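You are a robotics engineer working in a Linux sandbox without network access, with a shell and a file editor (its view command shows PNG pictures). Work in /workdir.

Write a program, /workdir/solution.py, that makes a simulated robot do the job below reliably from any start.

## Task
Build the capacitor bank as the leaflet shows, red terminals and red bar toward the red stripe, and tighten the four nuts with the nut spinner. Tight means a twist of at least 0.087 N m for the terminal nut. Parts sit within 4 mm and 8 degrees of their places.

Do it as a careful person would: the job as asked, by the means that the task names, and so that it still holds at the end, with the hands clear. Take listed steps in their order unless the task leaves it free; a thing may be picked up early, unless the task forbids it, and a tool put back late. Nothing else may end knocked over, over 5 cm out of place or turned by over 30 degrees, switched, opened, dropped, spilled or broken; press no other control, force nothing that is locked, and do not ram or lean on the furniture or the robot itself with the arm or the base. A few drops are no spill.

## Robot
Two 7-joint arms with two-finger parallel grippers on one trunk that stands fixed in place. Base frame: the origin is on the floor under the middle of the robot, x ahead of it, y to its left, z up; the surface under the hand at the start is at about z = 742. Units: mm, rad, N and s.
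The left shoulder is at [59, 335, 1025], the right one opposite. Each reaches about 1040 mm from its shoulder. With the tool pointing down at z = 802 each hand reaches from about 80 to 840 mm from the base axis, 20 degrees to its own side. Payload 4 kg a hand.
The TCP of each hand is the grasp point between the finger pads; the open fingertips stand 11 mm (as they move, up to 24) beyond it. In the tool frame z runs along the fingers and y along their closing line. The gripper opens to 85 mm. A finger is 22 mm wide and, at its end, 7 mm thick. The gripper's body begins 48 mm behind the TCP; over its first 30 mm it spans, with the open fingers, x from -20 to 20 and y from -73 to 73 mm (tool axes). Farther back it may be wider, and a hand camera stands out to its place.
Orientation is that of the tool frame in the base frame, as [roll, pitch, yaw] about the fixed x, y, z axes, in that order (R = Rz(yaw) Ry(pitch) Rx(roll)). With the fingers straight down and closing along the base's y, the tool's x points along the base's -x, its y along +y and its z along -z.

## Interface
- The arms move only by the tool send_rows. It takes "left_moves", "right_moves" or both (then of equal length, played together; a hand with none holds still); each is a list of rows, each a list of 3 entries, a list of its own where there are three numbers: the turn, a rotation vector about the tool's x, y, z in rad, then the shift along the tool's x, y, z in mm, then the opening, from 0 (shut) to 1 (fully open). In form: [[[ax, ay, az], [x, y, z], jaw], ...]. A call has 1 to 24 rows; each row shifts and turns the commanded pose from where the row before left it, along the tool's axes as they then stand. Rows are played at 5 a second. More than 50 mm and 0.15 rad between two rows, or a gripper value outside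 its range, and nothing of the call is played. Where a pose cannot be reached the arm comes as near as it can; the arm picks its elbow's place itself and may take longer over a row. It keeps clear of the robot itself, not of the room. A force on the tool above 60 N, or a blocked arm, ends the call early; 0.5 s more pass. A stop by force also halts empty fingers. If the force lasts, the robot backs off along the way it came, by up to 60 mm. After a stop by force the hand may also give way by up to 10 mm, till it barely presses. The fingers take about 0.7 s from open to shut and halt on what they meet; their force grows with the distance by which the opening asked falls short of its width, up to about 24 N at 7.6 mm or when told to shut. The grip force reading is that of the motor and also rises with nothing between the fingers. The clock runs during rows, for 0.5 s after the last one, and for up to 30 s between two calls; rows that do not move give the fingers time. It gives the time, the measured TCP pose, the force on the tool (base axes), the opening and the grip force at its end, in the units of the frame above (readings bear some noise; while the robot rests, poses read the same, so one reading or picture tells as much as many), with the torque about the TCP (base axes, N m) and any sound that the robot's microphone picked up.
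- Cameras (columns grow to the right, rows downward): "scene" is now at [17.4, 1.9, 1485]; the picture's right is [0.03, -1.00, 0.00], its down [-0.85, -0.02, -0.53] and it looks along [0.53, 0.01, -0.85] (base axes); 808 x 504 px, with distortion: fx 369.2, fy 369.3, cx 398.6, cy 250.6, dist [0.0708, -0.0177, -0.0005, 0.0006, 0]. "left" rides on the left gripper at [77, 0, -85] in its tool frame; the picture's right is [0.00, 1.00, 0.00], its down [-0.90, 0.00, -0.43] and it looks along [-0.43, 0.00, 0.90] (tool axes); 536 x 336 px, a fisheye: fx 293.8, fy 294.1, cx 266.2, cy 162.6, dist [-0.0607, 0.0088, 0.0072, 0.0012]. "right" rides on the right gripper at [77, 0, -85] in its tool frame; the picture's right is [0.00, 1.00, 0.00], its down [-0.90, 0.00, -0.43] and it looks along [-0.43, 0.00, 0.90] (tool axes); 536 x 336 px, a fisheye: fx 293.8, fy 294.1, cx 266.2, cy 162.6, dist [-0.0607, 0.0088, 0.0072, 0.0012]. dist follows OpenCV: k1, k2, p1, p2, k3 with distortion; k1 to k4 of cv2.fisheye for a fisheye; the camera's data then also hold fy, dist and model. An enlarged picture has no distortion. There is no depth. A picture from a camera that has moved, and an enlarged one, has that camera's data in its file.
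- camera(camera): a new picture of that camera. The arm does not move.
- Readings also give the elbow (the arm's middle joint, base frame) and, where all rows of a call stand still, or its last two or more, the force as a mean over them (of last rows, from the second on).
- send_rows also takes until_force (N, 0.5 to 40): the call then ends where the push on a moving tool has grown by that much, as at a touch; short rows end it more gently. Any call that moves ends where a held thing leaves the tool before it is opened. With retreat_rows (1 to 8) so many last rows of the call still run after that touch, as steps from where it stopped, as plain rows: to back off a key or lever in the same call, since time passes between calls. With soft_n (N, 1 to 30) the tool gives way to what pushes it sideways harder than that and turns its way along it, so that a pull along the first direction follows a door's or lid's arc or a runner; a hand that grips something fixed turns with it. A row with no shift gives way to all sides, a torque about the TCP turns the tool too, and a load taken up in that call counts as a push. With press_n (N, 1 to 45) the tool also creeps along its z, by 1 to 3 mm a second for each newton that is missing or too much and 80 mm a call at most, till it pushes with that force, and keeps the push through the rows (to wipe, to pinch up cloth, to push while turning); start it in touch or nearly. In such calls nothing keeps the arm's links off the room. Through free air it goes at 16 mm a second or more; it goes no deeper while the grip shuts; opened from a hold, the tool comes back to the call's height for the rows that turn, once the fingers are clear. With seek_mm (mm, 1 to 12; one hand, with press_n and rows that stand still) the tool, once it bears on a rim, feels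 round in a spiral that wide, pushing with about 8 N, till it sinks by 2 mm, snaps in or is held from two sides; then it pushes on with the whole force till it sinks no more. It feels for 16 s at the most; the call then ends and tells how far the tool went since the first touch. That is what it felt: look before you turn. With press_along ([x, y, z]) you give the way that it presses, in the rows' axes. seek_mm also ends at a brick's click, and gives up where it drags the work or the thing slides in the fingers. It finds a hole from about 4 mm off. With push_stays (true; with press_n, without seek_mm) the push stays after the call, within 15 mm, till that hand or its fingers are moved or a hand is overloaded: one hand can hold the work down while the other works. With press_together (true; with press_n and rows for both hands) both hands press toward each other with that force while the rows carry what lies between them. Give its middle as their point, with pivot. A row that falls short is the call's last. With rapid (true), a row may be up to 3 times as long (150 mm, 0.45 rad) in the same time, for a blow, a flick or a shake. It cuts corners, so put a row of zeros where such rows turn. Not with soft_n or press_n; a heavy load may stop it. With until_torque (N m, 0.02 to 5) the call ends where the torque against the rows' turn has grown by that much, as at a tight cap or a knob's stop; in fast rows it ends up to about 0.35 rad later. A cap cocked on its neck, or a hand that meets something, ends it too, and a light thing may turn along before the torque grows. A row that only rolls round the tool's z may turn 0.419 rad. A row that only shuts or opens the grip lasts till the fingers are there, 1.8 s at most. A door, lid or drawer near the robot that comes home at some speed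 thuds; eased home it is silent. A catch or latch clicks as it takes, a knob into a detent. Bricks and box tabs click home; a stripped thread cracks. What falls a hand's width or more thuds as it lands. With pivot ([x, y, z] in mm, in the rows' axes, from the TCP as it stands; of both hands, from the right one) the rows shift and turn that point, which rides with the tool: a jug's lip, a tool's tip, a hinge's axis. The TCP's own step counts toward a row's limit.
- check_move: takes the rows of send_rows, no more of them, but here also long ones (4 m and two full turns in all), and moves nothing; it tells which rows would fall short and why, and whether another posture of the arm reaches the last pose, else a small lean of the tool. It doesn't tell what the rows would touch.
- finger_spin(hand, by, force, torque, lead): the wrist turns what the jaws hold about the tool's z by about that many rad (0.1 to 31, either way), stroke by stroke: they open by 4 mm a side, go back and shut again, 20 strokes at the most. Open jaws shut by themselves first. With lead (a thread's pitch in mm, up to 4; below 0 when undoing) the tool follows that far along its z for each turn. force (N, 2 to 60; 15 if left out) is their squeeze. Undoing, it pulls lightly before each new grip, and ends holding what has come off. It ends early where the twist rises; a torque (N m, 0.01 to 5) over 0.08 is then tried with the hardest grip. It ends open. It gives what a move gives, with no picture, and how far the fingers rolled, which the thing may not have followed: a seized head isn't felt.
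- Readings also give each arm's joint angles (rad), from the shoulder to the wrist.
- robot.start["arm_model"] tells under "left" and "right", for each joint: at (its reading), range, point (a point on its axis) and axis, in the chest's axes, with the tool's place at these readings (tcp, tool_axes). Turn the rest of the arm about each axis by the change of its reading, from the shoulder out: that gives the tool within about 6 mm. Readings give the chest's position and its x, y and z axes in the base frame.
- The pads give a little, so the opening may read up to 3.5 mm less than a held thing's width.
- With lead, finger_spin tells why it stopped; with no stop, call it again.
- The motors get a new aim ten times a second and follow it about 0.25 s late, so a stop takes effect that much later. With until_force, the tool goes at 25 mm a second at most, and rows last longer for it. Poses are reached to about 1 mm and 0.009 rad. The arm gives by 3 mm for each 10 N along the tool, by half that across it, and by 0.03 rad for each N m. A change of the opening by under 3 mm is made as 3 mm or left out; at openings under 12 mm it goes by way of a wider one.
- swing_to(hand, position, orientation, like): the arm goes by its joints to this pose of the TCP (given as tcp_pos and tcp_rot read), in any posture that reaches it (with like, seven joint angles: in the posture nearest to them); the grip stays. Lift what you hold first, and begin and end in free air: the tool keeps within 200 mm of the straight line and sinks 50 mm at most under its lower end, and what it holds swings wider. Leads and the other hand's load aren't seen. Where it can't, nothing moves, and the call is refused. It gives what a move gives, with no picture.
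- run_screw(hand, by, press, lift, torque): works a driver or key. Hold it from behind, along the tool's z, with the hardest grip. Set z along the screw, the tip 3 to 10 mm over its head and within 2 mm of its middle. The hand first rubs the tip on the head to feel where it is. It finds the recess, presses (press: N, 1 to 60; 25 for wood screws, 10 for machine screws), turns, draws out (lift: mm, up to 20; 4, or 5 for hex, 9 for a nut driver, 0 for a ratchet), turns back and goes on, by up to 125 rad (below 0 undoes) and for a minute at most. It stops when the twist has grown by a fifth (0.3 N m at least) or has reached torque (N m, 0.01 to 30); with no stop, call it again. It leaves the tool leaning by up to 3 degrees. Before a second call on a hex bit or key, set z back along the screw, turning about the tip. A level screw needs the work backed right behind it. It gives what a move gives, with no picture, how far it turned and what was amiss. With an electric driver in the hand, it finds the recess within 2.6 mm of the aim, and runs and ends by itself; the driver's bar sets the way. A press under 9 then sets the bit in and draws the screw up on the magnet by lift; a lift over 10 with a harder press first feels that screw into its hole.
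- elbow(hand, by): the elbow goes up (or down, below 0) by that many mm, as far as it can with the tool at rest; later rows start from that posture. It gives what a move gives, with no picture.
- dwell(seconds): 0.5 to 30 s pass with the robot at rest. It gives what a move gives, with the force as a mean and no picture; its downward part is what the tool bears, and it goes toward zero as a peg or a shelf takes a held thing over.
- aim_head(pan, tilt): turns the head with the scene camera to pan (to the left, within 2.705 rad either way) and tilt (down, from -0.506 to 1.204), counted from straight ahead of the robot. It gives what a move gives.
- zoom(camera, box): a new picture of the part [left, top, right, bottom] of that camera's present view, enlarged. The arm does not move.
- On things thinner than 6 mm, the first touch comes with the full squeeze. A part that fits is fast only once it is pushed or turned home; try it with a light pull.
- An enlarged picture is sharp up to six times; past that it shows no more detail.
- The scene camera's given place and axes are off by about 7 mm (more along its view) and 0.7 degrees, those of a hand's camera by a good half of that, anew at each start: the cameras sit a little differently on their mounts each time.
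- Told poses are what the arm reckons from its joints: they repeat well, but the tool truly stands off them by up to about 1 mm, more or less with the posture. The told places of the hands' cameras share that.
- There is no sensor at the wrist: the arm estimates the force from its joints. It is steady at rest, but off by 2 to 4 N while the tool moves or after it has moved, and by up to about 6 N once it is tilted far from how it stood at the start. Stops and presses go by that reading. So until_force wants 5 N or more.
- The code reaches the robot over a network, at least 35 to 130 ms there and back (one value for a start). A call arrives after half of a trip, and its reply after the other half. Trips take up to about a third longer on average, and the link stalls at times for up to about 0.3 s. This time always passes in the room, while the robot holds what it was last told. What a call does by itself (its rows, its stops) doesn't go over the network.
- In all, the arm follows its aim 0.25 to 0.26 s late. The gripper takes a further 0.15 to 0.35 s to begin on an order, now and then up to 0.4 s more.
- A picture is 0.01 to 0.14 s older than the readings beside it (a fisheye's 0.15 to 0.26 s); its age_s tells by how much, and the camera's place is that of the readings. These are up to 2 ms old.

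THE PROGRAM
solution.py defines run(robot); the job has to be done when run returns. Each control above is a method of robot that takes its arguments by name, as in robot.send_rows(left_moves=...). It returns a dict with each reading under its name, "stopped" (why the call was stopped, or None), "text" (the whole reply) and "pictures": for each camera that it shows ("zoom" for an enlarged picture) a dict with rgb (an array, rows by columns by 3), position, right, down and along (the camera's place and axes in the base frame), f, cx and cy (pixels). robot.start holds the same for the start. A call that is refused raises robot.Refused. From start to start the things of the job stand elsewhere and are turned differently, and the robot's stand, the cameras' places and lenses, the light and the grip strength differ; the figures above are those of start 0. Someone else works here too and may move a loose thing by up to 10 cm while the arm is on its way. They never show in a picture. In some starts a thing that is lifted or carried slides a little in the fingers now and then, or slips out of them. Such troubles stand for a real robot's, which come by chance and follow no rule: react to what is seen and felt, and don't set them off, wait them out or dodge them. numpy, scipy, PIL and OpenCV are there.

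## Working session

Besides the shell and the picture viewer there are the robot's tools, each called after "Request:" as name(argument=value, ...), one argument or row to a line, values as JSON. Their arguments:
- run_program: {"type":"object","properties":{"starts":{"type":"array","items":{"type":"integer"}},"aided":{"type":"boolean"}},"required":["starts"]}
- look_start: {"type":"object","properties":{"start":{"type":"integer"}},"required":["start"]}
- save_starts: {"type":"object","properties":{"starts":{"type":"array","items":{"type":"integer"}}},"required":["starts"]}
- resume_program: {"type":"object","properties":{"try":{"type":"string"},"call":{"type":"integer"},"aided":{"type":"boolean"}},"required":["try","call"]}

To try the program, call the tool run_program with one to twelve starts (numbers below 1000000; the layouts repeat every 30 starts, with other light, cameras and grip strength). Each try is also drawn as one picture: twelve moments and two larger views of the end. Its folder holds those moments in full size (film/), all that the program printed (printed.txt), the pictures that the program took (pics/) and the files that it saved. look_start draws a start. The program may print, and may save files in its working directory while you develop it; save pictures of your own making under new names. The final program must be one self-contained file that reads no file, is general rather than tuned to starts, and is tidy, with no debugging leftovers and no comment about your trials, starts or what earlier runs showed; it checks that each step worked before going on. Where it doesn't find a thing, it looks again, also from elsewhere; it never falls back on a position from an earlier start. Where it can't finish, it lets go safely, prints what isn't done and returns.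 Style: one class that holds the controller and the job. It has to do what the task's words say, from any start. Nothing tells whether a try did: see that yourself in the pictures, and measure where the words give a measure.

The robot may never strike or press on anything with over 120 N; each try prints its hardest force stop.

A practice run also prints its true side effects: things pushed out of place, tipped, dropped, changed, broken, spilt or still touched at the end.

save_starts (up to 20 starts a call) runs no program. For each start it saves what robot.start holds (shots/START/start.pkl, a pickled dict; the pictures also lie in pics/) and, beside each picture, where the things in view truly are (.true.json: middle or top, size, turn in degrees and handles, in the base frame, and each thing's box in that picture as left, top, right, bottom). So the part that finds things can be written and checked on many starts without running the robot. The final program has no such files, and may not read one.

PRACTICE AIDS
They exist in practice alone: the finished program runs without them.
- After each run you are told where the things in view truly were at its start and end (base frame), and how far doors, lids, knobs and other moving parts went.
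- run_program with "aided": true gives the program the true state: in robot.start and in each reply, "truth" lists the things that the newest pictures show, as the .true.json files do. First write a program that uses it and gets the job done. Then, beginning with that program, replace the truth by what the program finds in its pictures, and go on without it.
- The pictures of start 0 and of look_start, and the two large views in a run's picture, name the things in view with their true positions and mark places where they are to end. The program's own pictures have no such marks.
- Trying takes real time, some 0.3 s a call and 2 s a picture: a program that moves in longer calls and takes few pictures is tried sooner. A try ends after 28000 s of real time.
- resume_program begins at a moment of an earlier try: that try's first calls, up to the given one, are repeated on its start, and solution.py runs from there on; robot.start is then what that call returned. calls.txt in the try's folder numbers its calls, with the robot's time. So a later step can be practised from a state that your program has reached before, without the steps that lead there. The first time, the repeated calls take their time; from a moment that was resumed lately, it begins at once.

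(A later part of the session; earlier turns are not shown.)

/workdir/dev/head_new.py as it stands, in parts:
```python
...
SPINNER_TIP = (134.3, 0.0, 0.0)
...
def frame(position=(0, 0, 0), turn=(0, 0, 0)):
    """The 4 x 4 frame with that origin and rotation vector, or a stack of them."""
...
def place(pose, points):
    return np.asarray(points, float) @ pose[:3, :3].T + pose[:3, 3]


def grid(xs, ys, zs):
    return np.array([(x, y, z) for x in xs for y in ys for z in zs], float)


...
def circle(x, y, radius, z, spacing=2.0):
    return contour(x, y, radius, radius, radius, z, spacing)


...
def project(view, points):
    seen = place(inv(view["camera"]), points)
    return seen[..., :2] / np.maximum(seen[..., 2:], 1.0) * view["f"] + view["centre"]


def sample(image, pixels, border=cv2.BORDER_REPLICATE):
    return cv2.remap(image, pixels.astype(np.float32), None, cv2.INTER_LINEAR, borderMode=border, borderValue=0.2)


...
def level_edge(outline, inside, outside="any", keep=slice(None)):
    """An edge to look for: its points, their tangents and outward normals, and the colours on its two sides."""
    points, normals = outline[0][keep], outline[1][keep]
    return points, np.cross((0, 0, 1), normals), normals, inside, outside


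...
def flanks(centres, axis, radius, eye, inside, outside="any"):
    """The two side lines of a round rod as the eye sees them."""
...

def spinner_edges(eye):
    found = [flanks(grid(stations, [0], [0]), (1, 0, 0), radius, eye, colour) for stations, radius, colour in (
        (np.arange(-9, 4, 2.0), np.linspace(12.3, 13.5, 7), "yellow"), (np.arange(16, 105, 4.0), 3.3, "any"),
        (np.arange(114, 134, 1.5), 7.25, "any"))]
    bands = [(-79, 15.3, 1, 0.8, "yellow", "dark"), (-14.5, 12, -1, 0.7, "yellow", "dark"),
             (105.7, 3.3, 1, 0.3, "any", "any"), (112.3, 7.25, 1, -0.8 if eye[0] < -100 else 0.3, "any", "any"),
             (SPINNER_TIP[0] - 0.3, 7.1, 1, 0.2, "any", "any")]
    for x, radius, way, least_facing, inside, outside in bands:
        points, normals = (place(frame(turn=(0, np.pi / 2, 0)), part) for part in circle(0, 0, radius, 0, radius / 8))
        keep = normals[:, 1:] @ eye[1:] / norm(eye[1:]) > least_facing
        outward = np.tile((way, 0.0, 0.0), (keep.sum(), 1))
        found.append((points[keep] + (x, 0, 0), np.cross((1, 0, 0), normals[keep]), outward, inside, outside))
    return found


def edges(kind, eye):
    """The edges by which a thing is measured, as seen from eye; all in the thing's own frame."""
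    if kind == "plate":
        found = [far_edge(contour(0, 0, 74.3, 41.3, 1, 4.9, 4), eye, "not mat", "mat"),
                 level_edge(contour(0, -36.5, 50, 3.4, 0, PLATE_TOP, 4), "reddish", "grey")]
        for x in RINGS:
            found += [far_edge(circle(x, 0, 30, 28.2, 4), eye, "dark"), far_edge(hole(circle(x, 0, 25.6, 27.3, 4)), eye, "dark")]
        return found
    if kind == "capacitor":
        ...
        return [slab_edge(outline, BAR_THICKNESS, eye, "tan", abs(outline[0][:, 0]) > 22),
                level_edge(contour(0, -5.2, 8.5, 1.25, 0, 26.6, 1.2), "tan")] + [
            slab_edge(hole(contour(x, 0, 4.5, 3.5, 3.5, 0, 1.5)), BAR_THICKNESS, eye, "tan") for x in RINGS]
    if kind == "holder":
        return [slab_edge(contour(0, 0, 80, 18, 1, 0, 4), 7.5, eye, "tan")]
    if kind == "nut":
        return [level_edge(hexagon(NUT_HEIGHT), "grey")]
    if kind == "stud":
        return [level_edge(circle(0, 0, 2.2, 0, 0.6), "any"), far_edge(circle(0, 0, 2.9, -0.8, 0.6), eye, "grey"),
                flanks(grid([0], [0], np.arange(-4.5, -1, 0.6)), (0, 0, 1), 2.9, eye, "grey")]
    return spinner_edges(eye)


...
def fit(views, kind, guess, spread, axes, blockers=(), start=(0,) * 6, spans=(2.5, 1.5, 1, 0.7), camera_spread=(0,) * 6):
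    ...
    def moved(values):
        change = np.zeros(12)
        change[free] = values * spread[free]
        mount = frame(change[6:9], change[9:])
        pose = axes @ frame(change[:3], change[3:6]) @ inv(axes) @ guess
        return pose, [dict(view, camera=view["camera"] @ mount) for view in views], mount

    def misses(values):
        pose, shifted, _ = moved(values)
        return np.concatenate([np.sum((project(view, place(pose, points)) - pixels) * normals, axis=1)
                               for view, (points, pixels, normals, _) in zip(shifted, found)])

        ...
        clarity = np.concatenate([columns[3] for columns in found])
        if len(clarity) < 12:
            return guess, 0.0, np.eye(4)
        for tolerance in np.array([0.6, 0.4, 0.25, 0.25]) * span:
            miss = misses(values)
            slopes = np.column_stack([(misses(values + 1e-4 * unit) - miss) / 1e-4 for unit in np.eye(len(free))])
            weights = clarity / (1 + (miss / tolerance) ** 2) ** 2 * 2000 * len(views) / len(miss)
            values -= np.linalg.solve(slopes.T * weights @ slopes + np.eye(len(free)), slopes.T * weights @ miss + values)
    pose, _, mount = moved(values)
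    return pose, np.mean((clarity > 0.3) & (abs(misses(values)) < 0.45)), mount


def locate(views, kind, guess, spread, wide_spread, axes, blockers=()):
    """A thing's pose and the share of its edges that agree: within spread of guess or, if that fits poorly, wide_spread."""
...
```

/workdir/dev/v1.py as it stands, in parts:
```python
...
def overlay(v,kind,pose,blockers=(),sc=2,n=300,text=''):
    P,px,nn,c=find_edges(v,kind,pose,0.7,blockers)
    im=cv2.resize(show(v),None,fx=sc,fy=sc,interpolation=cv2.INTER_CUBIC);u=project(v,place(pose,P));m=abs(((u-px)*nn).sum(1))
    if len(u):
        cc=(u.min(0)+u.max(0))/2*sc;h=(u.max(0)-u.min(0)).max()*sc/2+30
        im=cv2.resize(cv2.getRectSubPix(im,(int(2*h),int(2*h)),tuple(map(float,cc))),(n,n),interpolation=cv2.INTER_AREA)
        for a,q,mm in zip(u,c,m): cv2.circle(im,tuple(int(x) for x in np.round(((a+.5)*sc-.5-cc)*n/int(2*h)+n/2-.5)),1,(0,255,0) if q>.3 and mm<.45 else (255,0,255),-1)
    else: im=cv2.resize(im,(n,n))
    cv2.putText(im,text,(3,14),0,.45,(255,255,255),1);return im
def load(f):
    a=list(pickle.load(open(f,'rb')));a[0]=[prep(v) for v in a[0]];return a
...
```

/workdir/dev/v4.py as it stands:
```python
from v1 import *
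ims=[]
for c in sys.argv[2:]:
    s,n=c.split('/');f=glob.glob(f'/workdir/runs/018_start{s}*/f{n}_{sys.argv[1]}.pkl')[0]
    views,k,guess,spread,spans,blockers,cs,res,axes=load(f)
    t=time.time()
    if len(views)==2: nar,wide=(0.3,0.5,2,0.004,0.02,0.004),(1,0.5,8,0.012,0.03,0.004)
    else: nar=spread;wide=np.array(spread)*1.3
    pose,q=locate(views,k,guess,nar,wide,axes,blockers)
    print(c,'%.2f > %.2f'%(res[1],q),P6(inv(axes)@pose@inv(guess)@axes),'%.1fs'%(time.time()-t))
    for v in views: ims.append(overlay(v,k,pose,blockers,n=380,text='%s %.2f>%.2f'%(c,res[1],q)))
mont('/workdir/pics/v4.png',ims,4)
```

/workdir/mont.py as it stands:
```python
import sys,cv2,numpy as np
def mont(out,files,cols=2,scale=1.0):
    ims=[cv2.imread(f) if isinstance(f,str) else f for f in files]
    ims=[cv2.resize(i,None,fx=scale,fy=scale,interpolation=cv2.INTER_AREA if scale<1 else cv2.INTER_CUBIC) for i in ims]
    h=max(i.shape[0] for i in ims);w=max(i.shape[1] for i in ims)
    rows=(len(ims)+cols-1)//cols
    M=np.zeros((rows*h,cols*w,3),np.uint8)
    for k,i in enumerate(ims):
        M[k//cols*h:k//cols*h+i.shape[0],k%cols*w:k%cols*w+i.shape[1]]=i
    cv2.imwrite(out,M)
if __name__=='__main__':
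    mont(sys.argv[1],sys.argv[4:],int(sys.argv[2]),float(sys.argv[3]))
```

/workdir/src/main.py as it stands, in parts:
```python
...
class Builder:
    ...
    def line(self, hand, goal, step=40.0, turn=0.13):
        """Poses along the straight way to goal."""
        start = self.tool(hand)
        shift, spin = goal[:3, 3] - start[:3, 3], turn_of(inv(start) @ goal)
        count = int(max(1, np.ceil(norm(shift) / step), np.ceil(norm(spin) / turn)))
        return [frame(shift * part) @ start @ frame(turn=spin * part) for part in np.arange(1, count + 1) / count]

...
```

View /workdir/pics/v4.png

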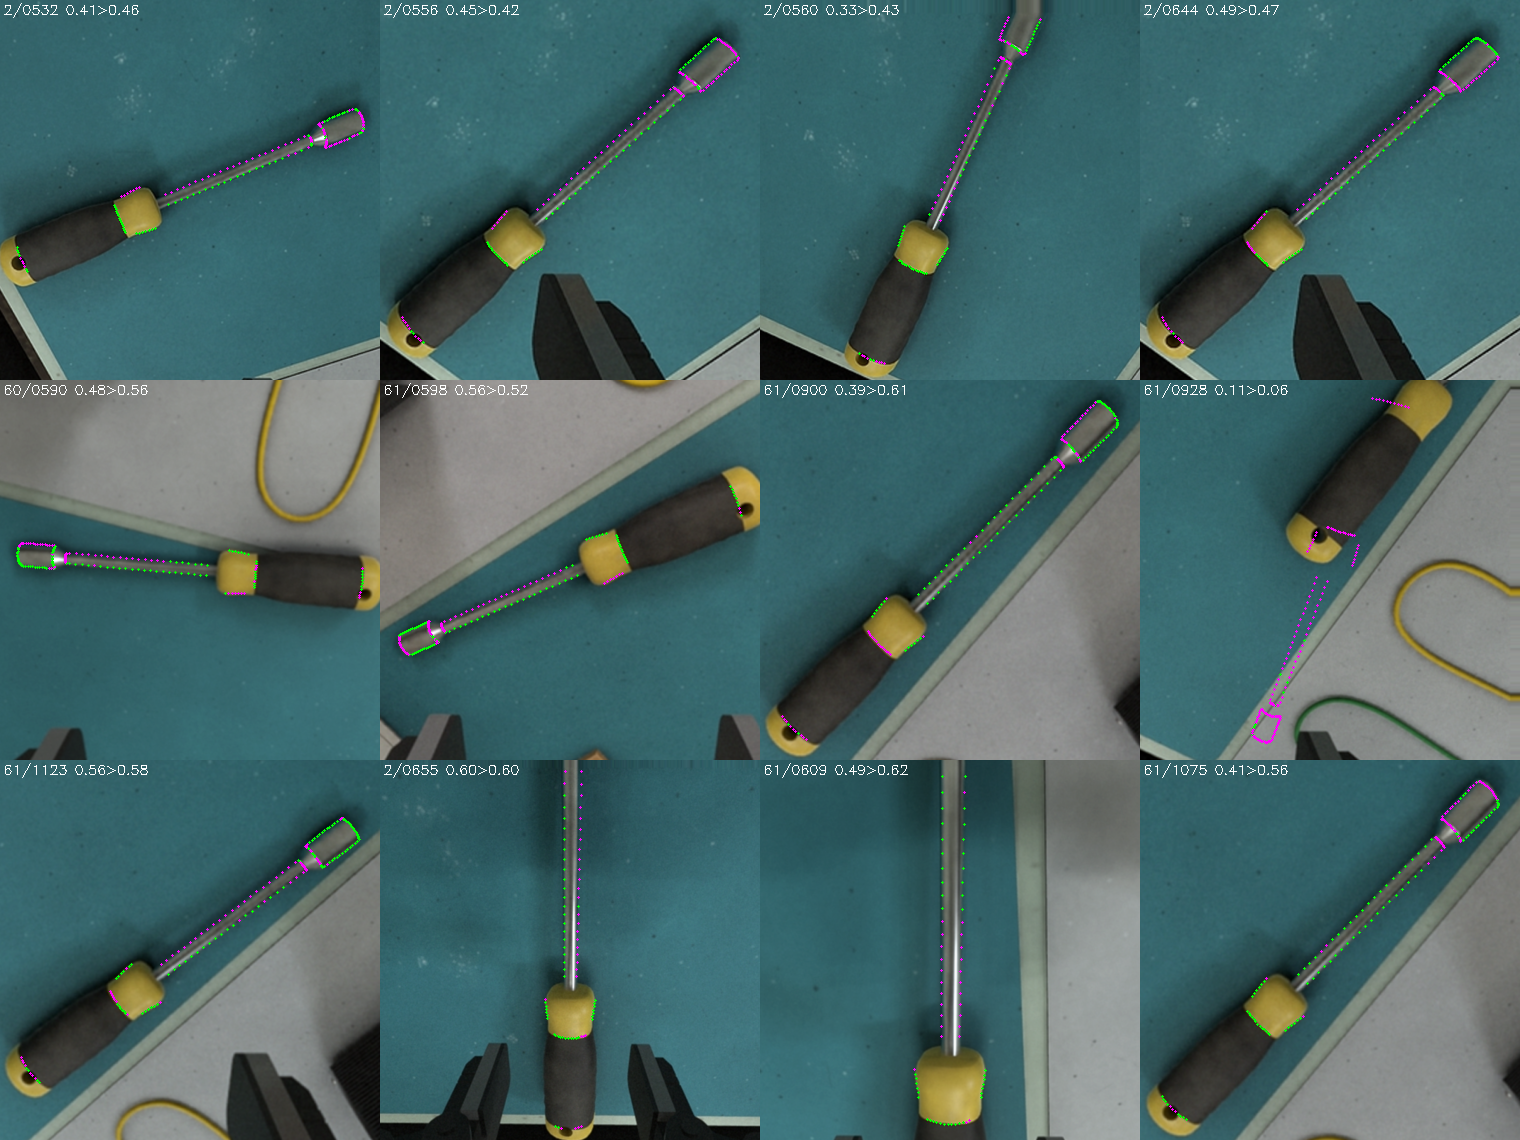

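```bash
cd /workdir/dev; cat > v5.py <<'EOF'
from v1 import *
ims=[]
for c in sys.argv[1:]:
    s,n=c.split('/');f=glob.glob(f'/workdir/runs/018_start{s}*/f{n}_spinner.pkl')[0]
    views,k,guess,spread,spans,blockers,cs,res,axes=load(f)
    pose,q=locate(views,k,guess,spread,np.array(spread)*1.3,axes,blockers)
    v=views[0];eye=place(inv(pose),v['camera'][:3,3]);a=np.arctan2(eye[1],eye[2])
    P=pose@frame(turn=(-a,0,0))
    S=6;xs=np.arange(-100,145,1/S);ys=np.arange(-18,18,1/S)
    pl=np.stack(np.meshgrid(xs,ys,[0]),-1)[:,:,0]
    im=cv2.remap(np.clip(v['rgb'][...,::-1]*130,0,255).astype(np.uint8),project(v,place(P,pl)).astype(np.float32),None,cv2.INTER_CUBIC)
    for x in range(-100,145,10): cv2.line(im,((x+100)*S,0),((x+100)*S,6),(255,255,255));cv2.putText(im,str(x),((x+100)*S+2,14),0,.35,(255,255,255))
    for y in range(-15,16,5): cv2.line(im,(0,(y+18)*S),(6,(y+18)*S),(255,255,255))
    for y in (-3.3,3.3):
        for x in range(20,100,10): cv2.circle(im,((x+100)*S,int((y+18)*S)),1,(0,0,255),-1)
    cv2.putText(im,c+' eye %d %d %d'%tuple(eye),(700,200),0,.5,(255,255,255));ims.append(im)
mont('/workdir/pics/v5.png',ims,1)
EOF
python3 v5.py 2/0655 61/0609 60/0595 61/1134 61/1123
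```

```text
(no output)
```

View /workdir/pics/v5.png

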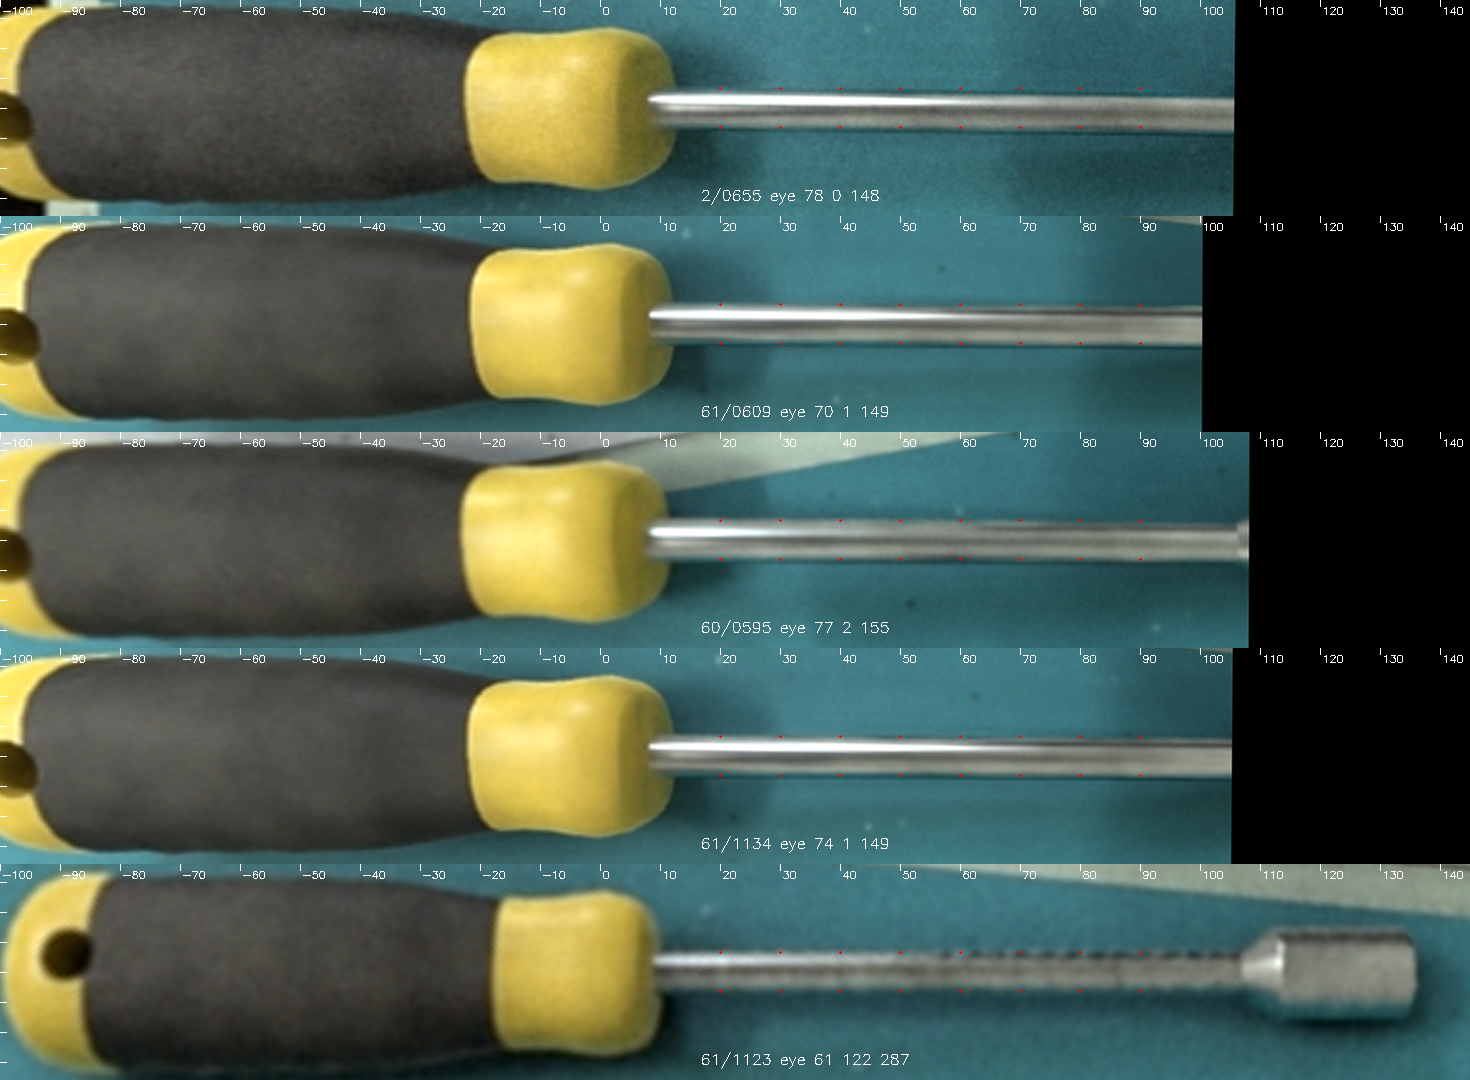

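```bash
cd /workdir/dev; cat > v6.py <<'EOF'
from v1 import *
np.set_printoptions(precision=1,suppress=True,linewidth=220)
X=np.r_[-92:-15:6,-12:8:4,20:104:20,115:133:5]
print(X)
for c in sys.argv[1:]:
    s,n=c.split('/');f=glob.glob(f'/workdir/runs/018_start{s}*/f{n}_spinner.pkl')[0]
    views,k,guess,spread,spans,blockers,cs,res,axes=load(f)
    pose,q=locate(views,k,guess,spread,np.array(spread)*1.3,axes,blockers)
    v=views[0];eye=place(inv(pose),v['camera'][:3,3]);out=[]
    for x in X:
        R=np.arange(9,19,.05) if x<10 else np.arange(1.5,4.5,.05) if x<106 else np.arange(5,9,.05)
        p=flanks(np.tile([x,0,0.],(len(R),1)),(1,0,0),R,eye,0)[0]
        acc=0
        for dx in (-1.5,0,1.5):
            col=sample(v['smooth'],project(v,place(pose,p+(dx,0,0))).reshape(2,-1,2))
            st=col[:,10:]-col[:,:-10];acc=acc+norm(st-.8*st.mean(2,keepdims=True),axis=2)
        out.append(R[5+acc.argmax(1)].mean())
    print(c,np.array(out))
EOF
python3 v6.py 2/0655 61/0609 60/0595 61/1134 61/1123 2/0532 2/0556 61/0900 60/0590 61/0598
```

```text
[-92 -86 -80 -74 -68 -62 -56 -50 -44 -38 -32 -26 -20 -12  -8  -4   0   4  20  40  60  80 100 115 120 125 130]
2/0655 [16.  15.5 16.3 16.3 16.4 16.2 16.2 16.2 16.2 15.9 15.4 14.4 11.1 12.4 12.4 12.8 13.2 12.9  2.5  2.5  2.7  2.7  2.7  8.1  8.4  8.3  8.1]
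61/0609 [15.6 16.4 16.5 16.3 16.4 16.3 16.1 16.1 16.  15.7 15.4 14.4 10.7 12.3 12.4 12.8 13.1 12.9  2.4  2.4  3.1  3.2  3.2  5.7  5.6  5.5  5.4]
60/0595 [15.7 16.1 16.2 16.2 16.3 16.1 16.  16.  15.9 15.6 15.1 14.1 11.7 12.3 12.5 12.8 13.3 12.6  2.3  3.2  3.1  3.   2.9  6.4  6.3  6.2  6.1]
61/1134 [15.6 16.4 16.4 16.2 16.5 16.3 16.2 16.1 16.1 15.8 15.3 14.4 10.8 12.3 12.3 12.9 13.2 12.9  2.4  2.4  2.4  3.1  3.   6.9  7.9  7.7  7.6]
61/1123 [14.5 16.1 16.5 17.4 17.4 17.3 17.3 16.6 17.3 17.1 16.6 16.4 15.3 12.4 12.6 13.2 13.4 13.1  3.   3.   2.8  2.9  2.8  6.4  6.3  6.3  6.3]
2/0532 [14.  15.9 16.2 15.9 16.3 15.9 16.2 15.9 15.9 15.7 14.8 14.3 13.2 12.1 12.1 12.6 12.8 12.6  2.8  2.8  2.6  2.6  2.6  5.6  5.8  5.8  5.8]
2/0556 [14.2 16.6 17.  16.9 16.9 16.8 16.9 16.6 16.7 17.3 17.1 16.5 15.8 12.7 12.7 13.1 13.6 13.4  2.7  2.7  2.5  2.5  2.6  7.   7.   7.   6.9]
61/0900 [14.6 16.2 16.  15.8 16.1 15.9 15.9 15.9 15.7 15.5 15.  14.9 13.9 12.3 12.3 12.8 12.9 12.6  3.   3.1  3.1  3.2  3.2  6.4  6.4  6.5  6.5]
60/0590 [14.  16.4 17.  16.6 16.9 16.5 16.6 16.6 16.5 16.5 15.6 15.5 15.5 12.9 12.9 13.3 13.7 13.3  3.3  3.4  2.9  3.   2.8  6.   6.2  6.3  6.2]
61/0598 [14.2 16.4 16.9 16.9 16.8 16.6 16.8 16.6 16.4 16.4 15.9 15.  13.5 12.9 12.8 13.2 13.7 13.5  3.1  3.   2.8  3.   3.   6.6  7.   7.   7.2]
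```

```bash
cd /workdir/dev; python3 v4.py spinner 2/0737 60/0642 60/0789 60/0837 60/0936 61/0839 2>&1
```

```text
2/0737 0.72 > 0.71 (-0.1 -0.1 2.5 | 0.0 -1.8 -0.4) 0.8s
60/0642 0.32 > 0.85 (0.3 -0.8 -1.4 | 0.7 0.4 0.0) 1.6s
60/0789 0.34 > 0.83 (1.4 -0.6 -2.1 | 0.8 0.0 0.0) 1.4s
60/0837 0.69 > 0.84 (-0.1 0.7 2.5 | 0.6 1.9 1.4) 0.8s
60/0936 0.47 > 0.86 (0.2 0.4 -2.5 | -0.7 -1.2 0.0) 1.3s
61/0839 0.47 > 0.90 (0.5 -0.5 -4.8 | -0.2 -1.6 0.0) 1.3s
```

View /workdir/pics/v4.png

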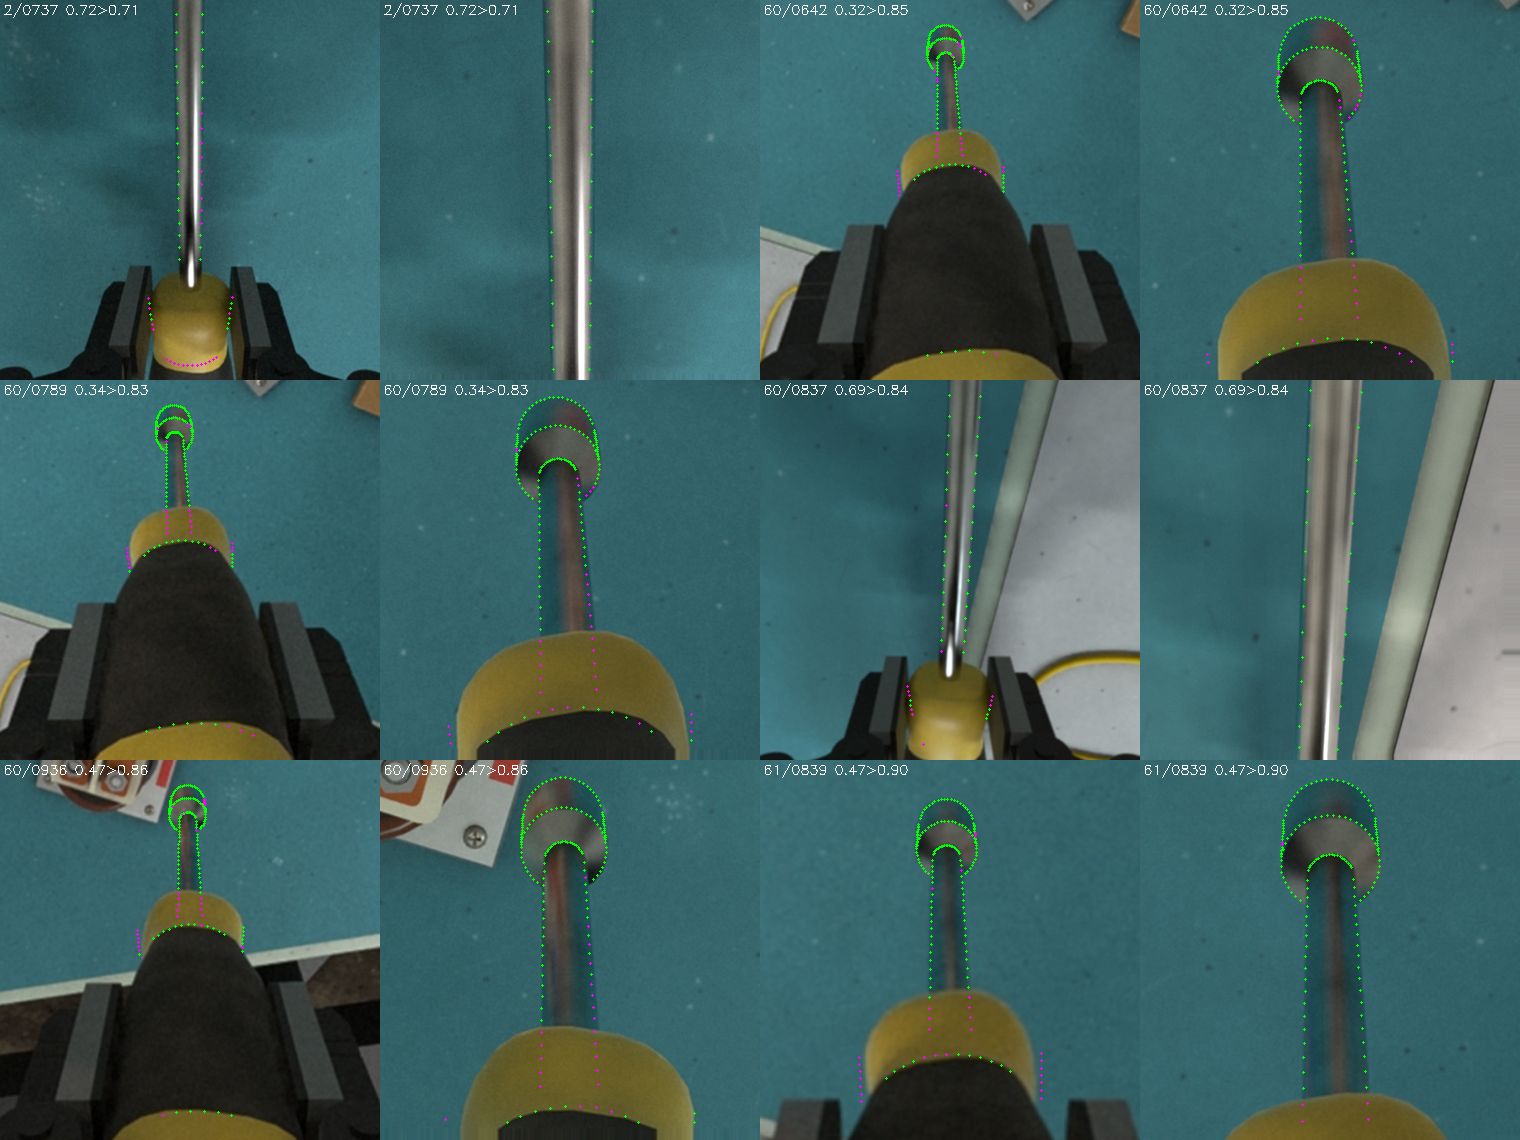

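```bash
cd /workdir/dev; python3 - <<'EOF'
s=open('head_new.py').read()
a=s.index('def spinner_edges');b=s.index('def edges(kind')
s=s[:a]+'''def spinner_edges(eye):
    """The spinner's edges. Seen from the side, its bright steel mirrors the mat at the rims and looks thinner."""
    from_behind = eye[0] < -100
    shaft, socket = (3.3, 7.25) if from_behind else (2.9, 6.5)
    rods = [(np.arange(-8, 4, 2.0), [12.3, 12.5, 12.8, 13.0, 13.2, 13.1], "yellow"),
            (np.arange(40 if from_behind else 16, 105, 4.0), shaft, "any"), (np.arange(114, 134, 1.5), socket, "any")]
    bands = [(-14.5, 12, -1, 0.7, "yellow", "dark"), (SPINNER_TIP[0] - 0.3, socket - 0.15, 1, 0.2, "any", "any")]
    if from_behind:
        bands += [(105.7, shaft, 1, 0.3, "any", "any"), (112.3, socket, 1, -0.8, "any", "any")]
    else:
        rods += [(np.arange(-80, -40, 2.0), np.linspace(16.4, 16.0, 20), "dark")]
        bands += [(-79, 16.3, 1, 0.7, "yellow", "dark")]
    found = [flanks(grid(stations, [0], [0]), (1, 0, 0), radius, eye, colour) for stations, radius, colour in rods]
    for x, radius, way, least_facing, inside, outside in bands:
        points, normals = (place(frame(turn=(0, np.pi / 2, 0)), part) for part in circle(0, 0, radius, 0, radius / 8))
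        keep = normals[:, 1:] @ eye[1:] / norm(eye[1:]) > least_facing
        outward = np.tile((way, 0.0, 0.0), (keep.sum(), 1))
        found.append((points[keep] + (x, 0, 0), np.cross((1, 0, 0), normals[keep]), outward, inside, outside))
    return found


'''+s[b:]
open('head_new.py','w').write(s)
EOF
python3 v4.py spinner 2/0532 2/0556 2/0560 2/0644 60/0590 61/0598 61/0900 61/0928 61/1123 2/0655 61/0609 61/1075
```

```text
2/0532 0.41 > 0.56 (3.2 2.2 0.0 | 0.0 0.0 0.5) 0.9s
2/0556 0.45 > 0.45 (3.3 -0.9 0.0 | 0.0 0.0 0.4) 0.9s
2/0560 0.33 > 0.62 (4.9 2.2 0.0 | 0.0 0.0 0.3) 0.9s
2/0644 0.49 > 0.47 (3.4 -0.8 0.0 | 0.0 0.0 0.1) 0.9s
60/0590 0.48 > 0.56 (1.1 -1.2 -0.0 | 0.0 0.0 1.7) 0.9s
61/0598 0.56 > 0.48 (1.9 -1.9 -0.0 | 0.0 0.0 0.8) 0.8s
61/0900 0.39 > 0.60 (6.2 -2.7 -0.0 | 0.0 0.0 1.5) 0.6s
61/0928 0.11 > 0.07 (0.0 -0.3 -0.0 | -0.0 0.0 0.2) 0.6s
61/1123 0.56 > 0.63 (1.1 -2.4 -0.0 | -0.0 0.0 0.6) 0.6s
2/0655 0.60 > 0.81 (0.5 -0.2 0.0 | 0.0 0.0 0.3) 0.6s
61/0609 0.49 > 0.82 (4.7 -0.2 -0.0 | 0.0 0.0 -0.2) 0.6s
61/1075 0.41 > 0.62 (4.0 1.9 -0.0 | 0.0 0.0 0.8) 0.6s
```

View /workdir/pics/v4.png

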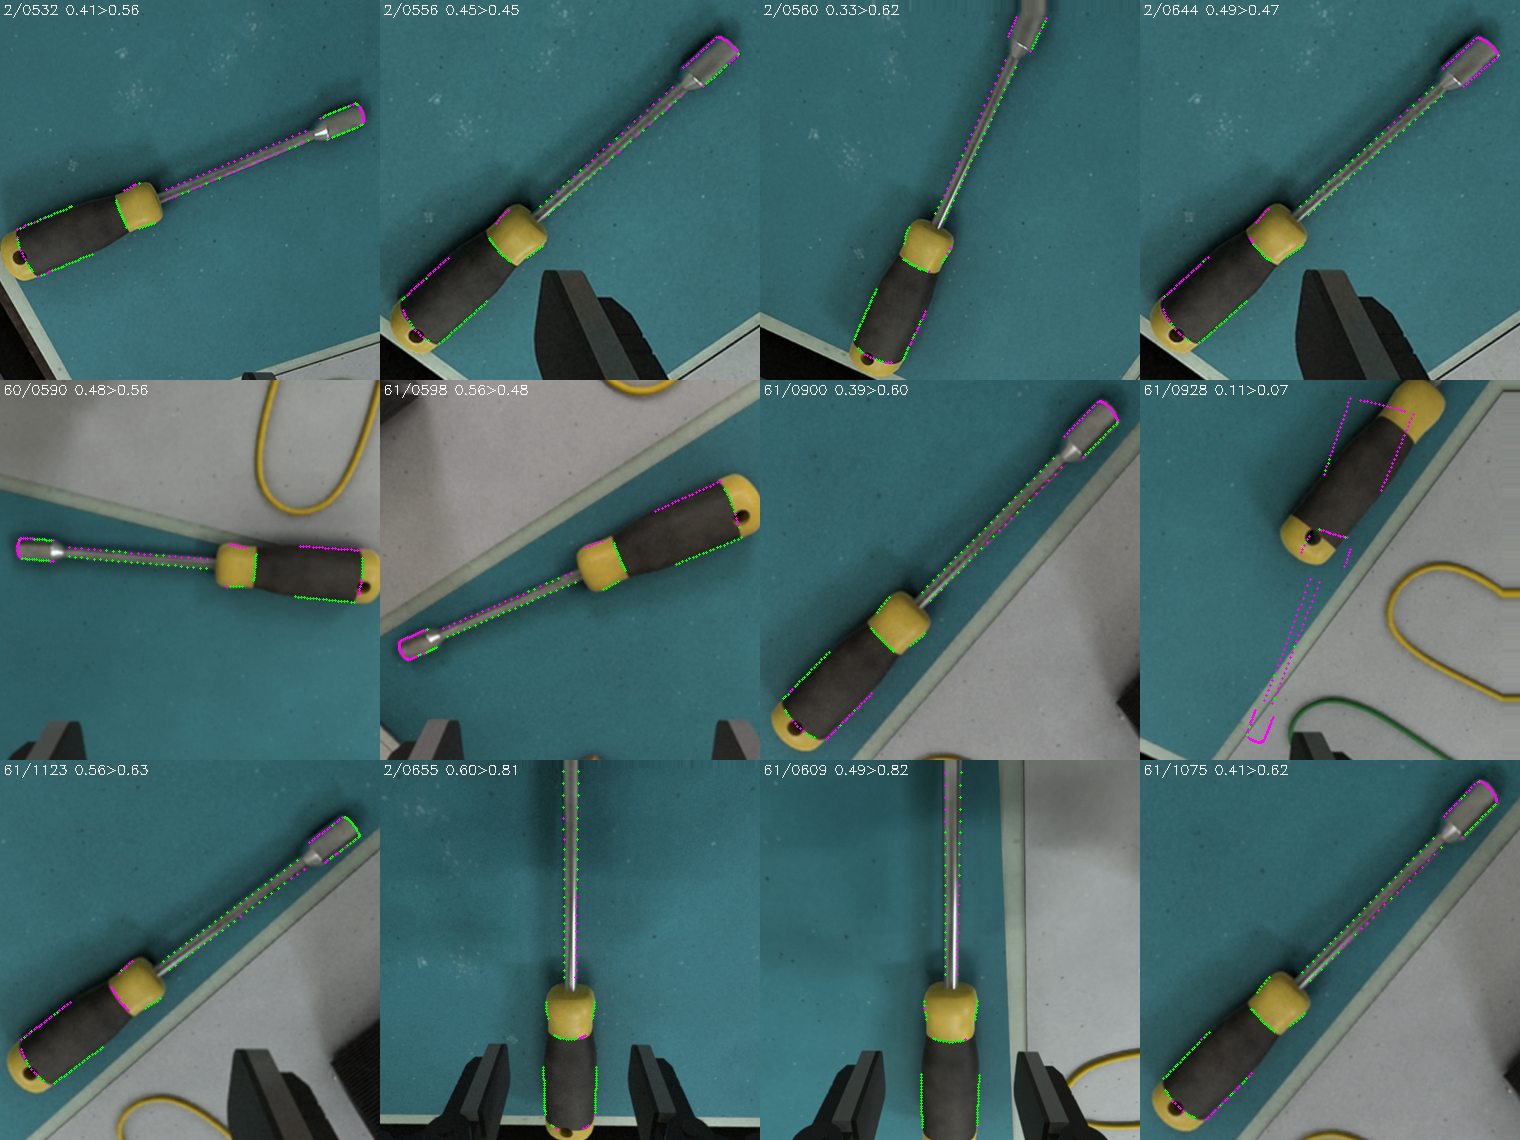

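```bash
cd /workdir/dev; python3 - <<'EOF'
s=open('head_new.py').read()
s=s.replace('''    pose, _, mount = moved(values)
    return pose, np.mean((clarity > 0.3) & (abs(misses(values)) < 0.45)), mount''','''    pose, _, mount = moved(values)
    pixel_size = np.concatenate([norm(columns[2], axis=1) for columns in found])
    return pose, np.mean((clarity > 0.3) & (abs(misses(values)) < np.maximum(0.45, 1.7 * pixel_size))), mount''')
open('head_new.py','w').write(s)
EOF
sed -i 's/mm<.45 else/mm<max(.45,1.7*norm(nn[0])) else/' v1.py
python3 v4.py spinner 2/0532 2/0556 2/0560 2/0644 60/0590 61/0598 61/0900 61/0928 61/1123 61/1103 61/1109 2/0540 2/0548 | cut -c1-60; python3 v4.py holder 2/0271 60/0358 61/0384 65/0336; cp ../pics/v4.png ../pics/v4a.png;  python3 v4.py stud 2/0291 2/0324 2/0371 2/0433 60/0416 60/0508 61/0444 65/0403; python3 ../mont.py ../pics/v4b.png 1 1 ../pics/v4a.png ../pics/v4.png; python3 - <<'EOF'
import cv2,numpy as np
cv2.imwrite('/workdir/pics/v4b.png',np.vstack([cv2.imread('/workdir/pics/v4a.png'),cv2.imread('/workdir/pics/v4.png')]))
EOF
```

```text
2/0532 0.41 > 0.91 (3.2 2.2 0.0 | 0.0 0.0 0.5) 0.9s
2/0556 0.45 > 0.98 (3.3 -0.9 0.0 | 0.0 0.0 0.4) 0.9s
2/0560 0.33 > 0.97 (4.9 2.2 0.0 | 0.0 0.0 0.3) 0.9s
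2/0644 0.49 > 0.92 (3.4 -0.8 0.0 | 0.0 0.0 0.1) 0.9s
60/0590 0.48 > 0.96 (1.1 -1.2 -0.0 | 0.0 0.0 1.7) 0.3s
61/0598 0.56 > 0.89 (1.9 -1.9 -0.0 | 0.0 0.0 0.8) 0.3s
61/0900 0.39 > 0.95 (6.2 -2.7 -0.0 | 0.0 0.0 1.5) 0.9s
61/0928 0.11 > 0.32 (6.1 -1.2 0.0 | 0.0 0.0 -4.9) 0.9s
61/1123 0.56 > 0.98 (1.1 -2.4 -0.0 | -0.0 0.0 0.6) 0.9s
61/1103 0.09 > 0.35 (4.9 -1.9 0.0 | 0.0 0.0 -4.6) 0.9s
61/1109 0.07 > 0.27 (10.6 10.2 -0.0 | 0.0 0.0 5.7) 0.8s
2/0540 0.24 > 0.92 (5.1 1.6 0.0 | 0.0 0.0 0.3) 0.9s
2/0548 0.26 > 0.88 (5.1 1.8 0.0 | 0.0 0.0 0.1) 0.9s
2/0271 0.58 > 0.99 (0.8 1.3 0.0 | 0.0 0.0 0.7) 0.2s
60/0358 0.72 > 0.92 (1.3 -1.3 0.0 | 0.0 0.0 1.9) 0.1s
61/0384 0.59 > 1.00 (-0.9 1.6 0.0 | 0.0 0.0 0.1) 0.2s
65/0336 0.65 > 1.00 (0.8 0.9 0.0 | 0.0 0.0 1.8) 0.2s
2/0291 0.70 > 0.96 (-0.7 0.5 -0.0 | 0.0 0.0 -0.0) 0.3s
2/0324 0.63 > 0.70 (-1.1 -0.2 0.0 | 0.0 0.0 -0.0) 0.3s
2/0371 0.55 > 0.62 (-0.3 0.3 0.0 | 0.0 0.0 -0.0) 0.2s
2/0433 0.55 > 0.57 (1.0 0.3 0.0 | 0.0 0.0 -0.0) 0.2s
60/0416 0.47 > 0.47 (-1.2 -0.2 -0.0 | 0.0 0.0 0.0) 0.2s
60/0508 0.63 > 0.75 (-1.1 -0.1 -0.0 | 0.0 0.0 0.0) 0.2s
61/0444 0.62 > 0.66 (0.8 0.8 0.0 | 0.0 0.0 0.0) 0.2s
65/0403 0.73 > 0.98 (-0.4 1.1 0.0 | 0.0 0.0 -0.0) 0.1s
```

View /workdir/pics/v4b.png

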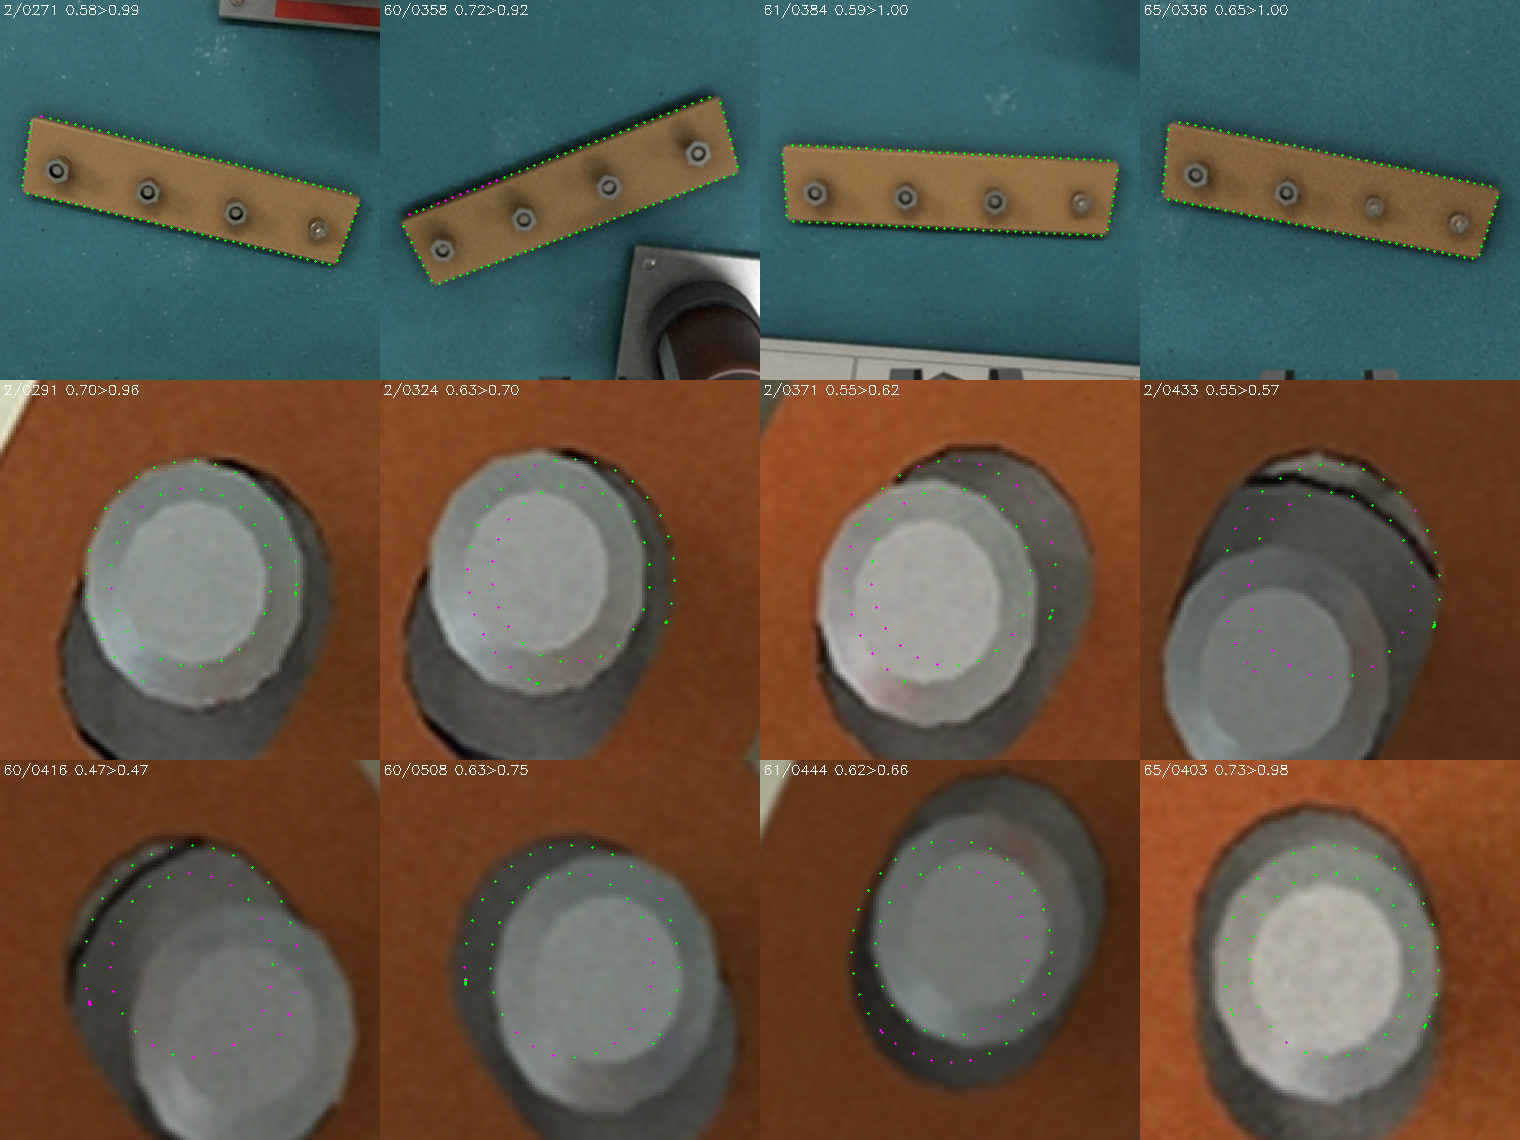

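```bash
cd /workdir/dev; python3 - <<'EOF'
s=open('head_new.py').read()
a=s.index('        return [level_edge(circle(0, 0, 2.2, 0, 0.6)');b=s.index('    return spinner_edges(eye)')
s=s[:a]+'''        return [level_edge(circle(0, 0, radius, z, 0.5), "any") for radius, z in ((1.9, 0), (2.9, -1))]
'''+s[b:]
open('head_new.py','w').write(s)
EOF
python3 v4.py stud 2/0291 2/0324 2/0371 2/0433 60/0416 60/0508 61/0444 65/0403 61/0404 61/0489
```

```text
2/0291 0.70 > 0.98 (-0.7 0.4 -0.0 | 0.0 0.0 -0.0) 0.1s
2/0324 0.63 > 1.00 (-1.5 0.6 0.0 | 0.0 0.0 -0.0) 0.1s
2/0371 0.55 > 0.97 (-1.1 0.5 0.0 | 0.0 0.0 -0.0) 0.2s
2/0433 0.55 > 0.97 (-1.4 0.8 0.0 | 0.0 0.0 -0.0) 0.3s
60/0416 0.47 > 0.97 (0.9 -0.0 -0.0 | 0.0 0.0 0.0) 0.1s
60/0508 0.63 > 0.87 (-0.3 0.5 -0.0 | 0.0 0.0 0.0) 0.1s
61/0444 0.62 > 0.95 (-0.1 1.3 0.0 | 0.0 0.0 0.0) 0.2s
65/0403 0.73 > 0.98 (-0.5 1.0 0.0 | 0.0 0.0 -0.0) 0.2s
61/0404 0.72 > 0.95 (0.1 0.9 0.0 | 0.0 0.0 0.0) 0.1s
61/0489 0.68 > 0.98 (0.2 0.9 0.0 | 0.0 0.0 0.0) 0.2s
```

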